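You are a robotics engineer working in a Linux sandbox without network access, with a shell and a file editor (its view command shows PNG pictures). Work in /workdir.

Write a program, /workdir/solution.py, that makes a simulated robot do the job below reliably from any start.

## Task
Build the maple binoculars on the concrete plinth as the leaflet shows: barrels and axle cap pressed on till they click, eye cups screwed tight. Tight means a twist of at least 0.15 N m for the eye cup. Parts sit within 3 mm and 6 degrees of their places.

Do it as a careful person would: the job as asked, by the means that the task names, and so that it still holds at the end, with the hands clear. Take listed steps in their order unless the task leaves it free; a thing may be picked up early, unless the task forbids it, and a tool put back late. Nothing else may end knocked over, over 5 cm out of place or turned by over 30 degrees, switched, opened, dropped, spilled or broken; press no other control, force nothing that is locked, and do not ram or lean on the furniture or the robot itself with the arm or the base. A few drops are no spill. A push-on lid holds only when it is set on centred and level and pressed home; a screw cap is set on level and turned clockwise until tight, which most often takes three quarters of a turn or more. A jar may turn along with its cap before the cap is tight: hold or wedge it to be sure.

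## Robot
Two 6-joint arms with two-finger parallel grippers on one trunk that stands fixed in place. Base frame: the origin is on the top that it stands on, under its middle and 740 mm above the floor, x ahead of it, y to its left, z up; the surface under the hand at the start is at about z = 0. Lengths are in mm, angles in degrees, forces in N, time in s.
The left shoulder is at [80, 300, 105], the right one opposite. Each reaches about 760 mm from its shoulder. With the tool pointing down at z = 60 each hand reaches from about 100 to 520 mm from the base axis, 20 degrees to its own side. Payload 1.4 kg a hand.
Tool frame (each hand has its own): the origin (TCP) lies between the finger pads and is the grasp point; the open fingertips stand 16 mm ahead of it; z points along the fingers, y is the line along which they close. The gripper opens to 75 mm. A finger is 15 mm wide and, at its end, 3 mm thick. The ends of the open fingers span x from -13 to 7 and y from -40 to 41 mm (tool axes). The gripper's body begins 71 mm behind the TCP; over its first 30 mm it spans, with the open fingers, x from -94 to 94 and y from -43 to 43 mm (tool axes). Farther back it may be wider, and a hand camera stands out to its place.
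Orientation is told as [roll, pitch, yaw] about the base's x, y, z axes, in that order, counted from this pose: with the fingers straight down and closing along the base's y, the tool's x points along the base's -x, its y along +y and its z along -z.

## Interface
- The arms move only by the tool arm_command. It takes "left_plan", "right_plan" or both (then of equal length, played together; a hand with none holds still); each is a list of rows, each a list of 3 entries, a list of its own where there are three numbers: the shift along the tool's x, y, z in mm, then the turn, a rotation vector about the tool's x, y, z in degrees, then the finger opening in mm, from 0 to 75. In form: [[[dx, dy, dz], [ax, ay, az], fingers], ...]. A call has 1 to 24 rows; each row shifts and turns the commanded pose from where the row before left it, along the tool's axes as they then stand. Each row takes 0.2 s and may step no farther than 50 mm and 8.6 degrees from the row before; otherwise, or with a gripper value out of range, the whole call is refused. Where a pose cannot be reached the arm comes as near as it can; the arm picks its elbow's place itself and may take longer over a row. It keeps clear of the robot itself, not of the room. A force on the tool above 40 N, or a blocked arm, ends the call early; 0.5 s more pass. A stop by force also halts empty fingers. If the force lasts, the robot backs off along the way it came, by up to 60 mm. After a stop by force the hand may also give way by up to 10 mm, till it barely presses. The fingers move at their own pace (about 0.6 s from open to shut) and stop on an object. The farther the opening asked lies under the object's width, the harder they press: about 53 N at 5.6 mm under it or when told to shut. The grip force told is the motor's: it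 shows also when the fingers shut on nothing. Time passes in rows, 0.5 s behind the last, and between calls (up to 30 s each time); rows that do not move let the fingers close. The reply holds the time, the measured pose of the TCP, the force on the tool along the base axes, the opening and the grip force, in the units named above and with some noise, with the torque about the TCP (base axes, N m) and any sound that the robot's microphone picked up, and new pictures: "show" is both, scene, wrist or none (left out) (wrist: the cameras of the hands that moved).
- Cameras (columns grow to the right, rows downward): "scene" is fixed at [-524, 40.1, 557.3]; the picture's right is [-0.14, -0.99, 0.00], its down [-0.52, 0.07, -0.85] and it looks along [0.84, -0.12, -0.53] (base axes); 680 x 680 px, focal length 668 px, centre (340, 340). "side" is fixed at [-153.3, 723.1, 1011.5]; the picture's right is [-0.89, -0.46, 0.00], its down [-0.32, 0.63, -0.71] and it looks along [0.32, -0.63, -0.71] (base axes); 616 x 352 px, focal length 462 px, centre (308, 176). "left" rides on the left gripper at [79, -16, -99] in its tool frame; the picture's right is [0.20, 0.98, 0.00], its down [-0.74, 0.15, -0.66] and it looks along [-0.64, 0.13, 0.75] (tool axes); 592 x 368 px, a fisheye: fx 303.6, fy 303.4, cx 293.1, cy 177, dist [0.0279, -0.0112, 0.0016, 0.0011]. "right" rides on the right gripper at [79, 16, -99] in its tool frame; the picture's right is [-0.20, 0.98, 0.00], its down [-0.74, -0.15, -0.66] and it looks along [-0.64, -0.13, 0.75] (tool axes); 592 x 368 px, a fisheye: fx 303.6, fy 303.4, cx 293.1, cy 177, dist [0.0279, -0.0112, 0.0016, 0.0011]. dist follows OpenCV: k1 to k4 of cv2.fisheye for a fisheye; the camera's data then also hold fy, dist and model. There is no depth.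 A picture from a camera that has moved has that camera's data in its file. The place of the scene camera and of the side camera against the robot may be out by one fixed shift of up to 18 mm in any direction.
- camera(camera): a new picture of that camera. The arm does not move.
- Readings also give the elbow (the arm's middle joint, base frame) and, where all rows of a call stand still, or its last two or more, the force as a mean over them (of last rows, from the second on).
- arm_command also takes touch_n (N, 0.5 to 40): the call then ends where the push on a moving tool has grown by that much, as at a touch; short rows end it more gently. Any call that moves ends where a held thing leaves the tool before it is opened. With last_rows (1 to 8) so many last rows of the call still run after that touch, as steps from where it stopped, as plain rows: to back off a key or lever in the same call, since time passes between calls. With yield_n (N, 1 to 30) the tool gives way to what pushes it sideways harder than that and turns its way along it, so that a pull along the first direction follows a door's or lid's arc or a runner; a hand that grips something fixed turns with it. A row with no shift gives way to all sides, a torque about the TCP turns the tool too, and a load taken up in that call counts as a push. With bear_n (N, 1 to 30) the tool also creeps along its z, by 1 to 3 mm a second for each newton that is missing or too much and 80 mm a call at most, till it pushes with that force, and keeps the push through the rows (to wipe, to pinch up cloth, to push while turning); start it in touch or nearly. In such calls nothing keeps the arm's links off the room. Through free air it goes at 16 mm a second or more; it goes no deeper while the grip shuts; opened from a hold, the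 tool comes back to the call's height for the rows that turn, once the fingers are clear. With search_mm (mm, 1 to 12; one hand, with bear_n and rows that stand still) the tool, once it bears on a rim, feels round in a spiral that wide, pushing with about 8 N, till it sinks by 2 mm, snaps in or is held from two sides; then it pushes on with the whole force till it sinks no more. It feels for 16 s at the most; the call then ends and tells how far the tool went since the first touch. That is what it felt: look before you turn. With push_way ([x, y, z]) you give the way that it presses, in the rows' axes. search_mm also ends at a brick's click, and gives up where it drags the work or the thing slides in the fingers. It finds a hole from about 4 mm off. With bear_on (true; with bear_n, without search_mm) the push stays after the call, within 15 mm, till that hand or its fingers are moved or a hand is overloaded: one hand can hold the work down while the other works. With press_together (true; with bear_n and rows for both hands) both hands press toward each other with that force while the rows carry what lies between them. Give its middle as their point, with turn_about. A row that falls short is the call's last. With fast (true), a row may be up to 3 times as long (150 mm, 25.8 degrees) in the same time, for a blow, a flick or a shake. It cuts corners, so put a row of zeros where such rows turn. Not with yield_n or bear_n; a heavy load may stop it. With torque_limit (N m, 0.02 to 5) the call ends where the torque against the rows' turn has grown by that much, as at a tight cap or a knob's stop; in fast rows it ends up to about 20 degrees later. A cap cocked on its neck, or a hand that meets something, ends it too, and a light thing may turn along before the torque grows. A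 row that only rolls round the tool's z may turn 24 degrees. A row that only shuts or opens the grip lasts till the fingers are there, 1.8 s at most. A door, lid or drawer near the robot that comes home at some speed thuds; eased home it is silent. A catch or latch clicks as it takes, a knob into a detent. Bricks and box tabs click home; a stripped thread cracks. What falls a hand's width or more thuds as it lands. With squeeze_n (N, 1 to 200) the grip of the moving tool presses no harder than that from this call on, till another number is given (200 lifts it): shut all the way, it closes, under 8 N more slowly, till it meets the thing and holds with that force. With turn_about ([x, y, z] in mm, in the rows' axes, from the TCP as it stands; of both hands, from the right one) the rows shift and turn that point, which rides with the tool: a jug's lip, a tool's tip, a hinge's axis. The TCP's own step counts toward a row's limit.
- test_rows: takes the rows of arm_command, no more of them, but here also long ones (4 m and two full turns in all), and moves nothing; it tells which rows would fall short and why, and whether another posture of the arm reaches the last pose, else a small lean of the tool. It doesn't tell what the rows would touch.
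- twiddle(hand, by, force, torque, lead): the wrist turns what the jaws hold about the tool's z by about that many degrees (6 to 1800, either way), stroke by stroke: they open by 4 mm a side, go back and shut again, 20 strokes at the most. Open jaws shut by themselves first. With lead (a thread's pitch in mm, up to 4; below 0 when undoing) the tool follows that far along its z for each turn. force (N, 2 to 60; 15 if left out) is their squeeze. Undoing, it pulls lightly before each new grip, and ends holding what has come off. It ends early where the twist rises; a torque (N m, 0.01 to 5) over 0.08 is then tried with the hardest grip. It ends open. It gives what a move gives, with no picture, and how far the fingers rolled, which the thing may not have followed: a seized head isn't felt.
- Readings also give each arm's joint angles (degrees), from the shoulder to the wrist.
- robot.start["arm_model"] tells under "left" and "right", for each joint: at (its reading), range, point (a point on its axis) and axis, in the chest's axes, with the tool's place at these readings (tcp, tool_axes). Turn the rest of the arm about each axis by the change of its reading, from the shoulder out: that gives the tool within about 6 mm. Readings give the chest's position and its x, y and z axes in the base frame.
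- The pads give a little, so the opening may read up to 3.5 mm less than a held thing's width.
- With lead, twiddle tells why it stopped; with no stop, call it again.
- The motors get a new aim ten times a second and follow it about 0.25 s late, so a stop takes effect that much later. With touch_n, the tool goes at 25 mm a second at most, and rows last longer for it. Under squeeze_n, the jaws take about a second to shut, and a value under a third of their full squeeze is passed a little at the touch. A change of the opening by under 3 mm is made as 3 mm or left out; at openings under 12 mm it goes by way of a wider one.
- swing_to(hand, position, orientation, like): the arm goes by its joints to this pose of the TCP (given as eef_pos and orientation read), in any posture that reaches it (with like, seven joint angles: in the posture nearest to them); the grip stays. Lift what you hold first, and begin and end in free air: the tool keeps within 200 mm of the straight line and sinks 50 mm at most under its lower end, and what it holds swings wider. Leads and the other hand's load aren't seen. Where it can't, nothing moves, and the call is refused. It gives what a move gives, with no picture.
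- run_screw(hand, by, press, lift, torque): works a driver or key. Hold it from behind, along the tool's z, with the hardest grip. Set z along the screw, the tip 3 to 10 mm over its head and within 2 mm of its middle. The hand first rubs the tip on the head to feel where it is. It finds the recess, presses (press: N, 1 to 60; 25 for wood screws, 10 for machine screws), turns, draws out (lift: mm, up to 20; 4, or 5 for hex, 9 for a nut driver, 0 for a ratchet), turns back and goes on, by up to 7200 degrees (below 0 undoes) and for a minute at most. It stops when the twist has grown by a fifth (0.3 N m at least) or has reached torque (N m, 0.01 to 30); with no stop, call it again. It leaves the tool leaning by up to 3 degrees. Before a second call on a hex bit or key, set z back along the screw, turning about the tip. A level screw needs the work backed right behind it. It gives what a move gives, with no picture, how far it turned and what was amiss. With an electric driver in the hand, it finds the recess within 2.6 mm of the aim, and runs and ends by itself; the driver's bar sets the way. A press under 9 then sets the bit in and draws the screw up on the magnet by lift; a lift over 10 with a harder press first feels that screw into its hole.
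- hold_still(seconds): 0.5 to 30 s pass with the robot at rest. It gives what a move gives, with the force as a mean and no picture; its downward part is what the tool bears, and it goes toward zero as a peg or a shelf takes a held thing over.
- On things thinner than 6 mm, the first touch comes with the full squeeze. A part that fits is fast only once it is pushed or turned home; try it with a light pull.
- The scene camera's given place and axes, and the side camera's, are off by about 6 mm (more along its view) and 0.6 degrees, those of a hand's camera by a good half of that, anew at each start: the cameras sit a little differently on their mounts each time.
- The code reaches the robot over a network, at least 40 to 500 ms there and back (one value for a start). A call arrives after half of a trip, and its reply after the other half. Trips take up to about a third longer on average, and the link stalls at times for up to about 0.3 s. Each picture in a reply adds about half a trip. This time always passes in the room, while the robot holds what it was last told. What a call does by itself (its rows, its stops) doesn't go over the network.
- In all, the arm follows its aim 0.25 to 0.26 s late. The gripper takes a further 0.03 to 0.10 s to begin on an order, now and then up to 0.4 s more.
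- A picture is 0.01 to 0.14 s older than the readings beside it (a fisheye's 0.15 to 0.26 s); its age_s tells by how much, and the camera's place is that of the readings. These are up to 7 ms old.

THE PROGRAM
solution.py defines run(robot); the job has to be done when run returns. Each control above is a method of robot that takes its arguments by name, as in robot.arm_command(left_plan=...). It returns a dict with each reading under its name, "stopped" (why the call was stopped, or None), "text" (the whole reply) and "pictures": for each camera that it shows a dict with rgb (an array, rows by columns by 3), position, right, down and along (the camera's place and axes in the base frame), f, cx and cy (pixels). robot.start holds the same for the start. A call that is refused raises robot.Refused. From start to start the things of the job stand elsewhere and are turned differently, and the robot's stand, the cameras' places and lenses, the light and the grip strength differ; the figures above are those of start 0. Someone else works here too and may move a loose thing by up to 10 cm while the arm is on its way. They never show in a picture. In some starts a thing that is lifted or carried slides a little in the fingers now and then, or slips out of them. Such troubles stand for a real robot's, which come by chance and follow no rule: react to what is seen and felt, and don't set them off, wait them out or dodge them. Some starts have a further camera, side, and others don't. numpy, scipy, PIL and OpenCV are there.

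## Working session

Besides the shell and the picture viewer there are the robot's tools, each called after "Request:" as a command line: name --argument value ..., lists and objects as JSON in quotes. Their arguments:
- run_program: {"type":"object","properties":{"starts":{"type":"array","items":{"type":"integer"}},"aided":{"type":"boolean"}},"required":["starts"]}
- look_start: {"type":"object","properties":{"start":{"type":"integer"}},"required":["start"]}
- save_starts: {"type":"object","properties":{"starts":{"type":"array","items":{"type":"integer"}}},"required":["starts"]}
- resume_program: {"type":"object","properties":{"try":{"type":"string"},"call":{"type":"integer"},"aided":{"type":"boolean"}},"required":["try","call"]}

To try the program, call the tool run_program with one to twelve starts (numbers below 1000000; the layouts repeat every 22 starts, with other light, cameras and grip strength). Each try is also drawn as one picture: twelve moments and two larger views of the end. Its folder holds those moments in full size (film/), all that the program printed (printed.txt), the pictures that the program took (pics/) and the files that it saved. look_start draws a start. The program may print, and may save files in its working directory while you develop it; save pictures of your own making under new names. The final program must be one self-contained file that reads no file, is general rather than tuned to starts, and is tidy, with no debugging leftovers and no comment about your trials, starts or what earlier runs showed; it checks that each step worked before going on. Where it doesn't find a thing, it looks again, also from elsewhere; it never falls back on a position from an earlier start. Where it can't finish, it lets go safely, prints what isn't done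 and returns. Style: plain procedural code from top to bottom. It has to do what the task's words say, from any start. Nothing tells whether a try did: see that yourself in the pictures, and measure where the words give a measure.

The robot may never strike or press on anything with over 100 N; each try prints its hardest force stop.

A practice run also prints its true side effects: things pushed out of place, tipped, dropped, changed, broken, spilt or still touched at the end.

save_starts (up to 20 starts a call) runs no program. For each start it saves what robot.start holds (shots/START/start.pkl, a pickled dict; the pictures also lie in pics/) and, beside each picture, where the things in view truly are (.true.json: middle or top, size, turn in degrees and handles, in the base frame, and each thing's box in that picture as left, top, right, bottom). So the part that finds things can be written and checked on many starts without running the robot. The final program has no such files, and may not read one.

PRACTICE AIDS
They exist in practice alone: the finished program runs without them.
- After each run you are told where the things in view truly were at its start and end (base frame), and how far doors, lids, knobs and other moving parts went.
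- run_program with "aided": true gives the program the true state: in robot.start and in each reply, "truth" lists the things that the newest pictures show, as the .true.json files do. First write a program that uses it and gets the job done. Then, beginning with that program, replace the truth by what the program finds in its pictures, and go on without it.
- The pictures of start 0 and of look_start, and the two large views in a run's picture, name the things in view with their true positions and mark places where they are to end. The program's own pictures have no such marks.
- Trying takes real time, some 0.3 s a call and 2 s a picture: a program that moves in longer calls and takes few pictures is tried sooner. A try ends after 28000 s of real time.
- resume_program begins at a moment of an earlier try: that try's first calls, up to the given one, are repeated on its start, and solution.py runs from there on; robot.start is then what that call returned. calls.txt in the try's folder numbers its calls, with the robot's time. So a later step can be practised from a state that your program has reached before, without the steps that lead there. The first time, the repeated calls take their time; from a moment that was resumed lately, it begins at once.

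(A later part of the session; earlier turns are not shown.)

```bash
cd /workdir; cat src/8_build.py src/9_run.py
```

```text
# ---------------------------------------------------------------- the leaflet

def leaflet_steps(plinth):
    """The steps in their order. Sides count from the plinth's label: -1 is left, 1 is right.

    A part goes over or into its guides (a step, and x and z of the guide's top) till it lies on its bed.
    """
    steps = []

    def step(name, guides, bed, level, side=0):
        steps.append(Record(name=name, guides=guides, bed=bed, level=level, side=side, part=None, done=False,
                            number=len(steps)))
        return steps[-1]

    base, sides = Record(part=plinth), (-1, 1)
    hoods = {side: step("lens hood", [(base, side * BARREL_X, 32)], base, 22) for side in sides}
    for side in sides:
        step("lens", [(hoods[side], 0, 33)], hoods[side], 25.7)
    pegs = {side: (step("barrel", [(hoods[side], 0, 33)], hoods[side], 25.7), 0, 75) for side in sides}
    bridge = step("bridge", [pegs[-1], pegs[1]], pegs[-1][0], 52)
    pins = {side: (step("prism housing", [pegs[side]], bridge, 10, side), 20, 78) for side in sides}
    yoke = step("yoke", [pins[-1], pins[1]], pins[-1][0], 32)
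    focus = step("focus ring", [(bridge, 0, 74)], yoke, 11)
    dioptre = step("dioptre ring", [pins[1]], yoke, 11)
    step("axle cap", [(bridge, 0, 74)], focus, 13)
    left = step("long eyepiece", [pins[-1]], yoke, 11)
    right = step("short eyepiece", [pins[1]], dioptre, 12)
    step("eye cup", [pins[-1]], left, 26)
    step("eye cup", [pins[1]], right, 14)
    return steps


def standing(step):
    return step.part.pose if step.part else seat(step)[0]


def seat(step):
    """Where a step's part belongs, as the parts under it now stand, and how far above that it meets its guides."""
    tops = np.array([apply(standing(guide), np.array([x, 0, z])) for guide, x, z in step.guides])
    bed = standing(step.bed)
    facing = heading(tops[1] - tops[0]) if len(tops) > 1 else heading(bed[:, 0]) + 180 * (step.side > 0)
    level = (bed @ [*apply(inv(bed), tops.mean(0))[:2], step.level, 1])[2]
    return shift(*tops.mean(0)[:2], level) @ turn(2, facing), tops[:, 2].max() - level


def spins(form, spacing=360):
    """The turns about its own axis that leave a part looking alike."""
    return turn(2, np.arange(0, 360, form.period or spacing))


DROP = {"lens": 3}  # let go this far above the seat, as the fingers cannot follow
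THREAD = {"eye cup": 3.7}  # rests this far above the seat till it is screwed down
PRESSED = ("barrel", "axle cap")
HOVER = 3
SWAY = [0.3, 0.3, 0.02, 0.05, 0.05, 0.1]  # how a guide may move from one picture to the next
PLAY = 0.65  # between a part and its guide


def grip_for(step, part, pose):
    """The best way to take a part from this pose straight to its seat, once the steps before are done; or None."""
    if lies(pose):
        return None
    before = [other for other in job.steps[:step.number] if not other.part]
    gone = [other for other in job.parts if not other.built and other.name in {s.name for s in before} - {step.name}]
    job.planned = [fixture(SHAPES[other.name], seat(other)[0]) for other in before]
    place, depth = seat(step)
    goals = shift(z=DROP.get(part.name, 0)) @ place @ spins(part.form, 20)
    grip = best_grip(part, holds(part, pose, gone), goals, depth + 2, gone)
    job.planned = []
    return grip


# ---------------------------------------------------------------- moving a part to where it can be taken

def spots(part, arms):
    """Free places on the table for a part, the handiest for these arms first."""
    room = free_room(part) - part.form.size * 0.75
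    radii = [norm(CELLS - arm.base[:3, 3], axis=1) for arm in job.arms.values()]
    mover = np.min([norm(CELLS - arm.base[:3, 3], axis=1) for arm in arms], 0)
    plinth = named("plinth")[0]
    builder = radii[np.argmin([norm(plinth.pose[:3, 3] - arm.base[:3, 3]) for arm in job.arms.values()])]
    cost = 150 / np.clip(room, 1, 60) + ((mover - 340) / 150) ** 2 + ((builder - 320) / 150) ** 2
    cost += 3 * np.exp(-distance_to(plinth.form.layers, apply(inv(plinth.pose), CELLS)) / 60)
    cost[(room < 15) | (CELLS[:, 0] < 20)] = np.inf
    while np.isfinite(cost.min()):
        spot = CELLS[cost.argmin()]
        cost[norm(CELLS - spot, axis=1) < 35] = np.inf
        yield spot


def set_downs(part, spot, leaning):
    """The poses in which a part may be let go to stand on a spot. One that was lying may be left leaning."""
    if leaning:
        return np.array([touch_down(part, shift(*spot) @ turn(2, yaw) @ turn(1, lean))
                         for yaw in ALL_ROUND[::2] for lean in (0, 14, 28)])
    return shift(*spot) @ turn(2, job.random.uniform(0, 360, 1) if part.form.period else ALL_ROUND)


def move_nearer(step, part):
    """Moves a part, standing it up if it lies, to a place from where it can be taken to its seat."""
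    def standing_on(spot):
        grip = best_grip(part, ways, set_downs(part, spot, lies(part.pose)), 10)
        return grip, grip and grip_for(step, part, grip.goal if part.form.period else shift(*spot))

    def lying_on(spot):
        grip = best_grip(part, ways, lying_pose(part.form, *spot[:2], job.random.uniform(0, 360))[None], 10)
        return grip, grip and best_grip(part, holds(part, grip.goal), set_downs(part, spot, True), 10)

    ways = holds(part, part.pose)
    if not ways:
        raise Trouble(f"the {part.name} is out of reach")
    for attempt in (standing_on, lying_on) if lies(part.pose) else (standing_on,):
        options = []
        for spot in itertools.islice(spots(part, [way.arm for way in ways]), 24):
            grip, onward = attempt(spot)
            if onward:
                grip.cost += onward.cost
                options.append(grip)
            if len(options) == 4:
                break
        if options:
            grip = cheapest(options)
            pick(grip)
            return put_down(grip.arm)
    raise Trouble(f"there is no way to bring the {part.name} nearer")


def set_aside(arm):
    """Puts the held part back on the table."""
    part = held_by(arm)
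    way = Record(arm=arm, tools=inv(in_hand(part))[None], cost=np.zeros(1), width=part.width)
    for spot in itertools.islice(spots(part, [arm]), 24):
        poses = [lying_pose(part.form, *spot[:2], yaw) @ spin for yaw in ALL_ROUND[::2] for spin in spins(part.form, 30)]
        grip = best_grip(part, [way], shift(*spot) @ turn(2, ALL_ROUND), 10)
        grip = grip or part.form.lying and best_grip(part, [way], np.array(poses), 10)
        if grip:
            part.planned = grip.goal @ grip.tool
            return put_down(arm)
    raise Trouble(f"there is no place to put the {part.name} down")


# ---------------------------------------------------------------- putting a part on

def best_spin(arm, step):
    """How to turn the held part about its axis so that the hand has the most room at the seat."""
    part = held_by(arm)
    (place, depth), options = seat(step), spins(part.form, 10)
    tools = shift(z=DROP.get(part.name, 0)) @ place @ options @ inv(in_hand(part))
    cost = hand_cost(arm, tools, part.width + 10, depth + 2)
    planned = np.array([norm(rotvec(tool @ inv(part.planned))) for tool in tools])
    return options[np.argmin(np.minimum(cost, 50) + planned / 30)]


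def off_seat(part, step):
    """How a part stands against its seat: x, y and z in the seat's axes, and its turn about the vertical."""
    pose = inv(seat(step)[0]) @ world_pose(part)
    return np.r_[pose[:3, 3], wrap(heading(pose[:, 0]), part.form.period) if part.form.period else 0]


def by_seat(step, spin, offset):
    """The pose that stands against the seat by such an offset."""
    return seat(step)[0] @ shift(*offset[:3]) @ turn(2, offset[3]) @ spin


def bring_over(arm, step):
    """Carries the held part to just above its guides. Gives its turn about its axis."""
    part, spin = held_by(arm), best_spin(arm, step)

    def over(height):
        return by_seat(step, spin, [0, 0, seat(step)[1] + height, 0])

    travel(arm, way_to(arm, over(HOVER))[0])
    check_hold(arm)
    free_move(arm, way_to(arm, over(HOVER)))
    check_hold(arm)
    free_move(arm, straight(arm, over(HOVER + 1)))
    settle(arm, in_hand(part), over(HOVER + 1), weighing(np.eye(4), [1.5, 1.5, 2, 0.7, 0.7, 1 if part.form.period else 6]))
    return spin


def shoulder_sweep(arm, point):
    """How the shoulder shifts and turns the hand at this point for each mm that it raises it."""
    sweep = jacobian(chain(true_base(arm), posture(arm)), point)[:, 1]
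    return sweep / sweep[2]


def dip(arm, distance):
    """Lowers the held part by the shoulder alone, which stirs no other joint."""
    start = posture(arm)
    rate = jacobian(chain(true_base(arm), start), world_pose(held_by(arm))[:3, 3])[2, 1]
    drive(arm, np.linspace(start, start - np.eye(6)[1] * distance / rate, 4)[1:])


def line_up(arm, step, spin, offset):
    """Holds the part so that a dip takes it through this offset. Gives the offset that it will truly pass."""
    part = held_by(arm)
    tolerances = [0.25, 0.25, 2, 3, 3, {0: 8, 180: 0.3, 360: 0.8}[part.form.period]]
    for attempt in range(8):
        for guide, _, _ in step.guides:
            add_doubt(guide.part, SWAY)
        check_hold(arm)
        entry = by_seat(step, spin, offset)
        sweep = shoulder_sweep(arm, entry[:3, 3])
        weights = weighing(np.eye(4), tolerances) @ (np.eye(6) - np.outer(sweep * [1, 1, 0, 1, 1, 1], np.eye(6)[2]))
        goal = nudge(entry, sweep * HOVER)
        if norm(weights @ gap(world_pose(part), goal)) < 1.2 + 0.1 * attempt:
            break
        settle(arm, in_hand(part), goal, weights * 0.8, 2)
    now = off_seat(part, step)
    return now - (now[2] - offset[2]) * np.r_[sweep[:3] @ seat(step)[0][:3, :3], 0]


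def engage(arm, step, spin):
    """Tries the held part on its guides till it goes in. Gives the offset at which it did.

    A picture leaves the part's place in doubt, most of all along the line of sight. That doubt is kept as a cloud
    of possible errors, which each blocked try thins out by where and how high it was blocked.
    """
    part = held_by(arm)
    place, depth = seat(step)
    sight_line = unit(place[:3, 3] + depth * UP - (tool_pose(arm) @ mount(arm))[:3, 3]) @ place[:3, :3]
    errors = job.random.normal(size=(2000, 4)) * [0.35, 0.35, 0.3, 0.3]
    errors += np.outer(job.random.normal(size=2000), np.r_[sight_line, 0])
    errors[::4] *= 2.5
    belief = np.ones(len(errors))
    span = part.form.layers[0].x1 * (len(step.guides) > 1)
    entered = -2 if step.name in THREAD else -3

    def fits(offsets):
        miss = offsets[..., None, :] + errors
        return 1 / (1 + (np.hypot(miss[..., 0], np.abs(miss[..., 1]) + span * DEG * np.abs(miss[..., 3])) / PLAY) ** 6)

    for _ in range(16):
        options = -errors[job.random.choice(len(errors), 150, p=belief / belief.sum())] * [1, 1, 1, span > 0]
        offset = line_up(arm, step, spin, options[np.argmax(fits(options) @ belief)] + [0, 0, depth, 0])
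        for _ in range(3):
            before = off_seat(part, step)[2] - depth
            dip(arm, max(before, 0) + 5)
            height = off_seat(part, step)[2] - depth
            if height < entered or before - height < 1 or height > 0:
                break
        if press_home(arm) if step.name in PRESSED else height < entered:
            return offset
        belief *= (1.02 - fits(offset)) * (0.03 + np.exp(-0.5 * ((height + errors[:, 2]) / 0.8) ** 2))
        dip(arm, min(height, 0) - HOVER - 1.5)
    raise Trouble(f"the {part.name} does not go on")


def slide_home(arm, step, spin, offset):
    """Lowers the part down its guides, and jiggles it where it catches."""
    part, goal = held_by(arm), DROP.get(step.name, 0)
    for attempt in range(10):
        jiggle = job.random.normal(size=4) * [1, 1, 0, 2] * (attempt > 1)
        depth = max(goal - 2, off_seat(part, step)[2] - (40 if attempt == 0 else 8))
        drive(arm, straight(arm, by_seat(step, spin, np.r_[offset[:2], depth, offset[3]] + jiggle), 3))
        if off_seat(part, step)[2] < goal + 1.2:
            return
    raise Trouble(f"the {part.name} sticks on its way down")


def strain_for(arm, joints, force):
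    """How far the commands have to lead the joints for the hand to bear down with this force."""
    poses = chain(true_base(arm), joints)
    return -force * jacobian(poses, (poses[6] @ lead_point(arm))[:3, 3])[2] / DEG / 1000 / STIFFNESS


def press_home(arm):
    """Presses the held part straight down, harder and harder. Tells whether it has clicked."""
    joints = posture(arm)
    rest = rest_aim(arm, joints) + friction(arm, joints) * (JOINTS == 1)
    for low, high in ((0, 10), (10, 17), (17, 23), (23, 29), (29, 35)):
        reply = command(arm, [rest + strain_for(arm, joints, force) for force in np.linspace(low, high, 5)[1:]])
        if reply.get("heard") or arm.aim is None:
            break
    relax(arm)
    return any(sound in str(reply.get("heard")) for sound in ("snap", "click"))


SETTLING = [0.7, 0.7, 1, 0.7, 0.7, 1.5]  # how a part may come to rest on its guides


def resting(step):
    return shift(z=THREAD.get(step.name, 0)) @ seat(step)[0]


def find_on_guides(arm, step, part):
    """Looks at what height a part has come to rest on its guides. Gives the share of its edges that are seen."""
    part.built = True
    view = look(arm)
    part.built = False
    if part.number in view.seen and view.seen[part.number].share > 0.7:
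        return view.seen[part.number].share

    def fit_at(height):
        part.pose = shift(z=height) @ resting(step)
        reset_doubt(part, np.multiply(SETTLING, 1.5))
        return try_part(view, part) or Record(share=0)

    fit = fit_at(max(np.arange(0, seat(step)[1] + 3, 3), key=lambda height: fit_at(height).share - 0.2 * (height > 0)))
    if fit.share > 0.5:
        use_fit(view, part, fit)
    return fit.share


def count_as_built(step, part):
    if off_seat(part, step)[2] > THREAD.get(step.name, 0) + 2.5 or slant(part.pose) > 5:
        raise Trouble(f"the {part.name} has stuck above its seat")
    part.built, step.part = True, part


def put_on(arm, step):
    part = held_by(arm)
    spin = bring_over(arm, step)
    offset = engage(arm, step, spin)
    if step.name not in PRESSED and step.name not in THREAD:
        slide_home(arm, step, spin, offset)
    let_go(arm, resting(step), SETTLING)
    leave(arm)
    find_on_guides(arm, step, part)
    count_as_built(step, part)


# ---------------------------------------------------------------- screwing

STROKE_STEP = 5  # degrees for a row
TIGHT = 0.5  # N m as read, of which up to 0.2 is the joints' friction


def turning_poses(part, yaws, tilt):
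    """Tool poses round an upright part's axis."""
    return shift(*part.pose[:3, 3]) @ site_tools(SITES[part.name][0], np.asarray(yaws), tilt)


def best_stroke(part):
    """The arm, tilt and yaws, in clockwise order, of the longest easy turn about a part's axis."""
    yaws, options = np.arange(540, -180, -STROKE_STEP), []
    for arm, tilt in itertools.product(job.arms.values(), range(10, 40, 5)):
        cost = hand_cost(arm, turning_poses(part, yaws[:len(yaws) // 2], tilt), SITES[part.name][0].width + 12, ignore=[part])
        for count in (7, 11, 15, 19):
            worst = np.lib.stride_tricks.sliding_window_view(np.tile(cost, 2), count).max(1)
            first = worst.argmin()
            options.append(Record(arm=arm, tilt=tilt, yaws=yaws[first:first + count],
                                  cost=worst[first] + 100 / count + tilt / 5 + (arm is not job.working)))
    if not np.isfinite(cheapest(options).cost):
        raise Trouble(f"there is no room to turn the {part.name}")
    return cheapest(options)


def turn_through(arm, path):
    """Turns the gripped part, bearing down lightly, and row by row once it resists. Tells whether it is tight."""
    aims = [aim + strain_for(arm, joints, 4) for aim, joints in zip(leading(arm, path)[0], path)]
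    command(arm, aims, torque_limit=0.15)
    twists = [0, 0]
    for aim in aims[norm(path - posture(arm), axis=1).argmin() + 1:] if arm.aim is None else []:
        twists.append(command(arm, [aim, aim])[arm.name + "_wrist_torque"][2])
        if arm.aim is None:
            set_fingers(arm, 45)
            raise Trouble(f"the {arm.name} arm was stopped as it turned")
        if twists[-1] > TIGHT or min(twists[-3:]) > 0.7 * TIGHT:
            return True
    return False


def untwist(arm, part):
    """Turns a tight part back a little. That takes no torque: what it sits on returns to the middle of its play."""
    axis = shift(*part.pose[:3, 3])
    drive(arm, straight(arm, axis @ turn(2, 5) @ inv(axis) @ tool_pose(arm) @ PINCH))


def screw_tight(step):
    """Turns a step's part clockwise, stroke by stroke, till it is tight on its seat."""
    part = step.part
    stroke = best_stroke(part)
    arm, width = stroke.arm, SITES[part.name][0].width

    def postures():
        return solve(true_base(arm), turning_poses(part, stroke.yaws, stroke.tilt))

    def start():
        return turning_poses(part, stroke.yaws[0], stroke.tilt) @ PINCH

    take_over(arm)
    arm.opening = width + 12
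    travel(arm, way_to(arm, start(), [part])[0])
    look(arm)
    free_move(arm, way_to(arm, start(), [part]))
    look(arm)
    free_move(arm, straight(arm, start()))
    for _ in range(60):
        add_doubt(part, [0.3, 0.3, 0.4, 0.1, 0.1, 0])
        look(arm)
        settle(arm, PINCH, start(), weighing(turn(2, stroke.yaws[0]), [1, 0.7, 1.2, 1.5, 1.5, 4]))
        set_fingers(arm, 0)
        gripped = width - 6 < arm.width < width + 2
        tight = gripped and turn_through(arm, postures()[1:])
        if tight:
            untwist(arm, part)
        set_fingers(arm, width + 12)
        if not gripped:
            raise Trouble(f"the grip on the {part.name} has failed")
        if tight:
            break
        free_move(arm, postures()[norm(postures() - posture(arm), axis=1).argmin()::-1])
    leave(arm)
    look(arm)
    if not tight or off_seat(part, step)[2] > 2:
        raise Trouble(f"the {part.name} is not tight on its seat")


# ---------------------------------------------------------------- the job

MOST_PARTS = 20


def begin(robot):
    start = robot.start
    vars(job).clear()
    vars(job).update(robot=robot, arms={}, parts=[], leaflet=[], planned=[], dropped=set(), table_colour={}, working=None,
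                     walls=np.array([[1.0, 0, -2000]]), surveyed=False, steps=[], failed_grips=[], last_place=None,
                     mishaps=(Trouble, robot.Refused, ValueError, IndexError),
                     doubt=np.zeros((2 * ERRORS + 6 * MOST_PARTS,) * 2), random=np.random.default_rng(0))
    job.fixtures = [fixture(POST, shift()), fixture(POLE, shift(z=55) @ turn(1, -19))]
    for i, (name, y) in enumerate((("right", -300), ("left", 300))):
        model = start["arm_model"][name]
        left, _, right = np.linalg.svd(np.array(model["tool_axes"]).T)
        tool = shift(*model["tcp"]) @ shift(z=105.1)
        tool[:3, :3] = left @ right
        camera = inv(tool) @ picture_pose(start["pictures"][name])
        arm = Record(name=name, base=shift(60, y), mount=camera, balls=hand_balls(camera[:3, 3]),
                     slot=slice(ERRORS * i, ERRORS * (i + 1)), error=ERROR_MEAN.copy(), lead=LEAD_MEAN.copy(),
                     lead_doubt=np.diag(LEAD_SPREAD.ravel() ** 2), kick=np.array([KICK, KICK]),
                     aim=None, read=np.zeros(6), told=np.zeros(6), opening=75.0)
        set_doubt(arm.slot, ERROR_SPREAD)
        job.arms[name] = arm
        job.fixtures.append(fixture(ARM_BASE, arm.base))
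    take_readings(start)
    for arm in job.arms.values():
        arm.view = new_view(start["pictures"][arm.name], arm.name)


def loose(step):
    return [part for part in named(step.name) if not part.built]


def over_seat(step, point):
    return point is not None and norm(point[:2] - seat(step)[0][:2, 3]) < 20


def awkward():
    """The first step whose part cannot be taken straight to its seat, with that part; or None."""
    taken = []
    for step in job.steps:
        parts = [part for part in loose(step) if all(part is not other for other in taken)]
        grip = cheapest(grip_for(step, part, part.pose) for part in parts)
        if not grip:
            return step, parts[0]
        taken.append(grip.part)


def prepare():
    """Stands a barrel up or moves an awkward part, before the work is tall. Tells whether all is ready."""
    found = awkward()
    if found:
        move_nearer(*found)
    return not found


def carry_out(step):
    """Does the next thing towards a step. Tells whether the step is done."""
    if not step.part:
        parts = [part for part in loose(step) if over_seat(step, part.pose[:3, 3])] or loose(step)
        grip = cheapest(grip_for(step, part, part.pose) for part in parts)
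        if not grip:
            move_nearer(step, parts[0])
            return False
        pick(grip)
        put_on(grip.arm, step)
    if step.name in THREAD:
        screw_tight(step)
    step.done = True
    return True


def free_hand():
    """Takes the working hand clear and puts down what it holds."""
    arm = job.working
    if arm:
        leave(arm)
        if held_by(arm):
            check_hold(arm)
            set_aside(arm)


def find_lost():
    """Looks for a part that has got away: on its guides if it was lost over them, and on the table."""
    step = next(step for step in job.steps if not step.part)
    if step.name in lacking() and over_seat(step, job.last_place):
        part = add_part(step.name, resting(step))
        reset_doubt(part, SETTLING)
        if find_on_guides(job.working, step, part) < 0.65:
            forget(part)
        elif step.name not in PRESSED:
            count_as_built(step, part)
    search([], job.last_place)


def persist(action, *arguments):
    """Repeats an action till it is done, and sets things straight after each trouble."""
    troubles, upset = 0, False
    for _ in range(30):
        try:
            if upset:
                free_hand()
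            upset = False
            if lacking():
                find_lost()
            if action(*arguments):
                return
        except job.mishaps as trouble:
            print(f"Trying again: {trouble}.")
            troubles, upset = troubles + 1, True
            if troubles == 7:
                break
    raise Trouble("too many tries have failed")


def finish():
    """Puts down what is held, takes the hands clear, and tells how far the job has got."""
    for _ in range(3):
        try:
            free_hand()
            for arm in job.arms.values():
                park(arm)
            break
        except job.mishaps as trouble:
            print(f"The hands are not clear yet: {trouble}.")
    undone = [step.name for step in job.steps if not step.done] if job.steps else ["all steps"]
    print("Not done: " + ", ".join(undone) + "." if undone else "The binoculars are built.")


def run(robot):
    begin(robot)
    try:
        survey()
        job.steps = leaflet_steps(named("plinth")[0])
        persist(prepare)
        for step in job.steps:
            persist(carry_out, step)
    except job.mishaps as trouble:
        print(f"Stopping: {trouble}.")
    finish()
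```

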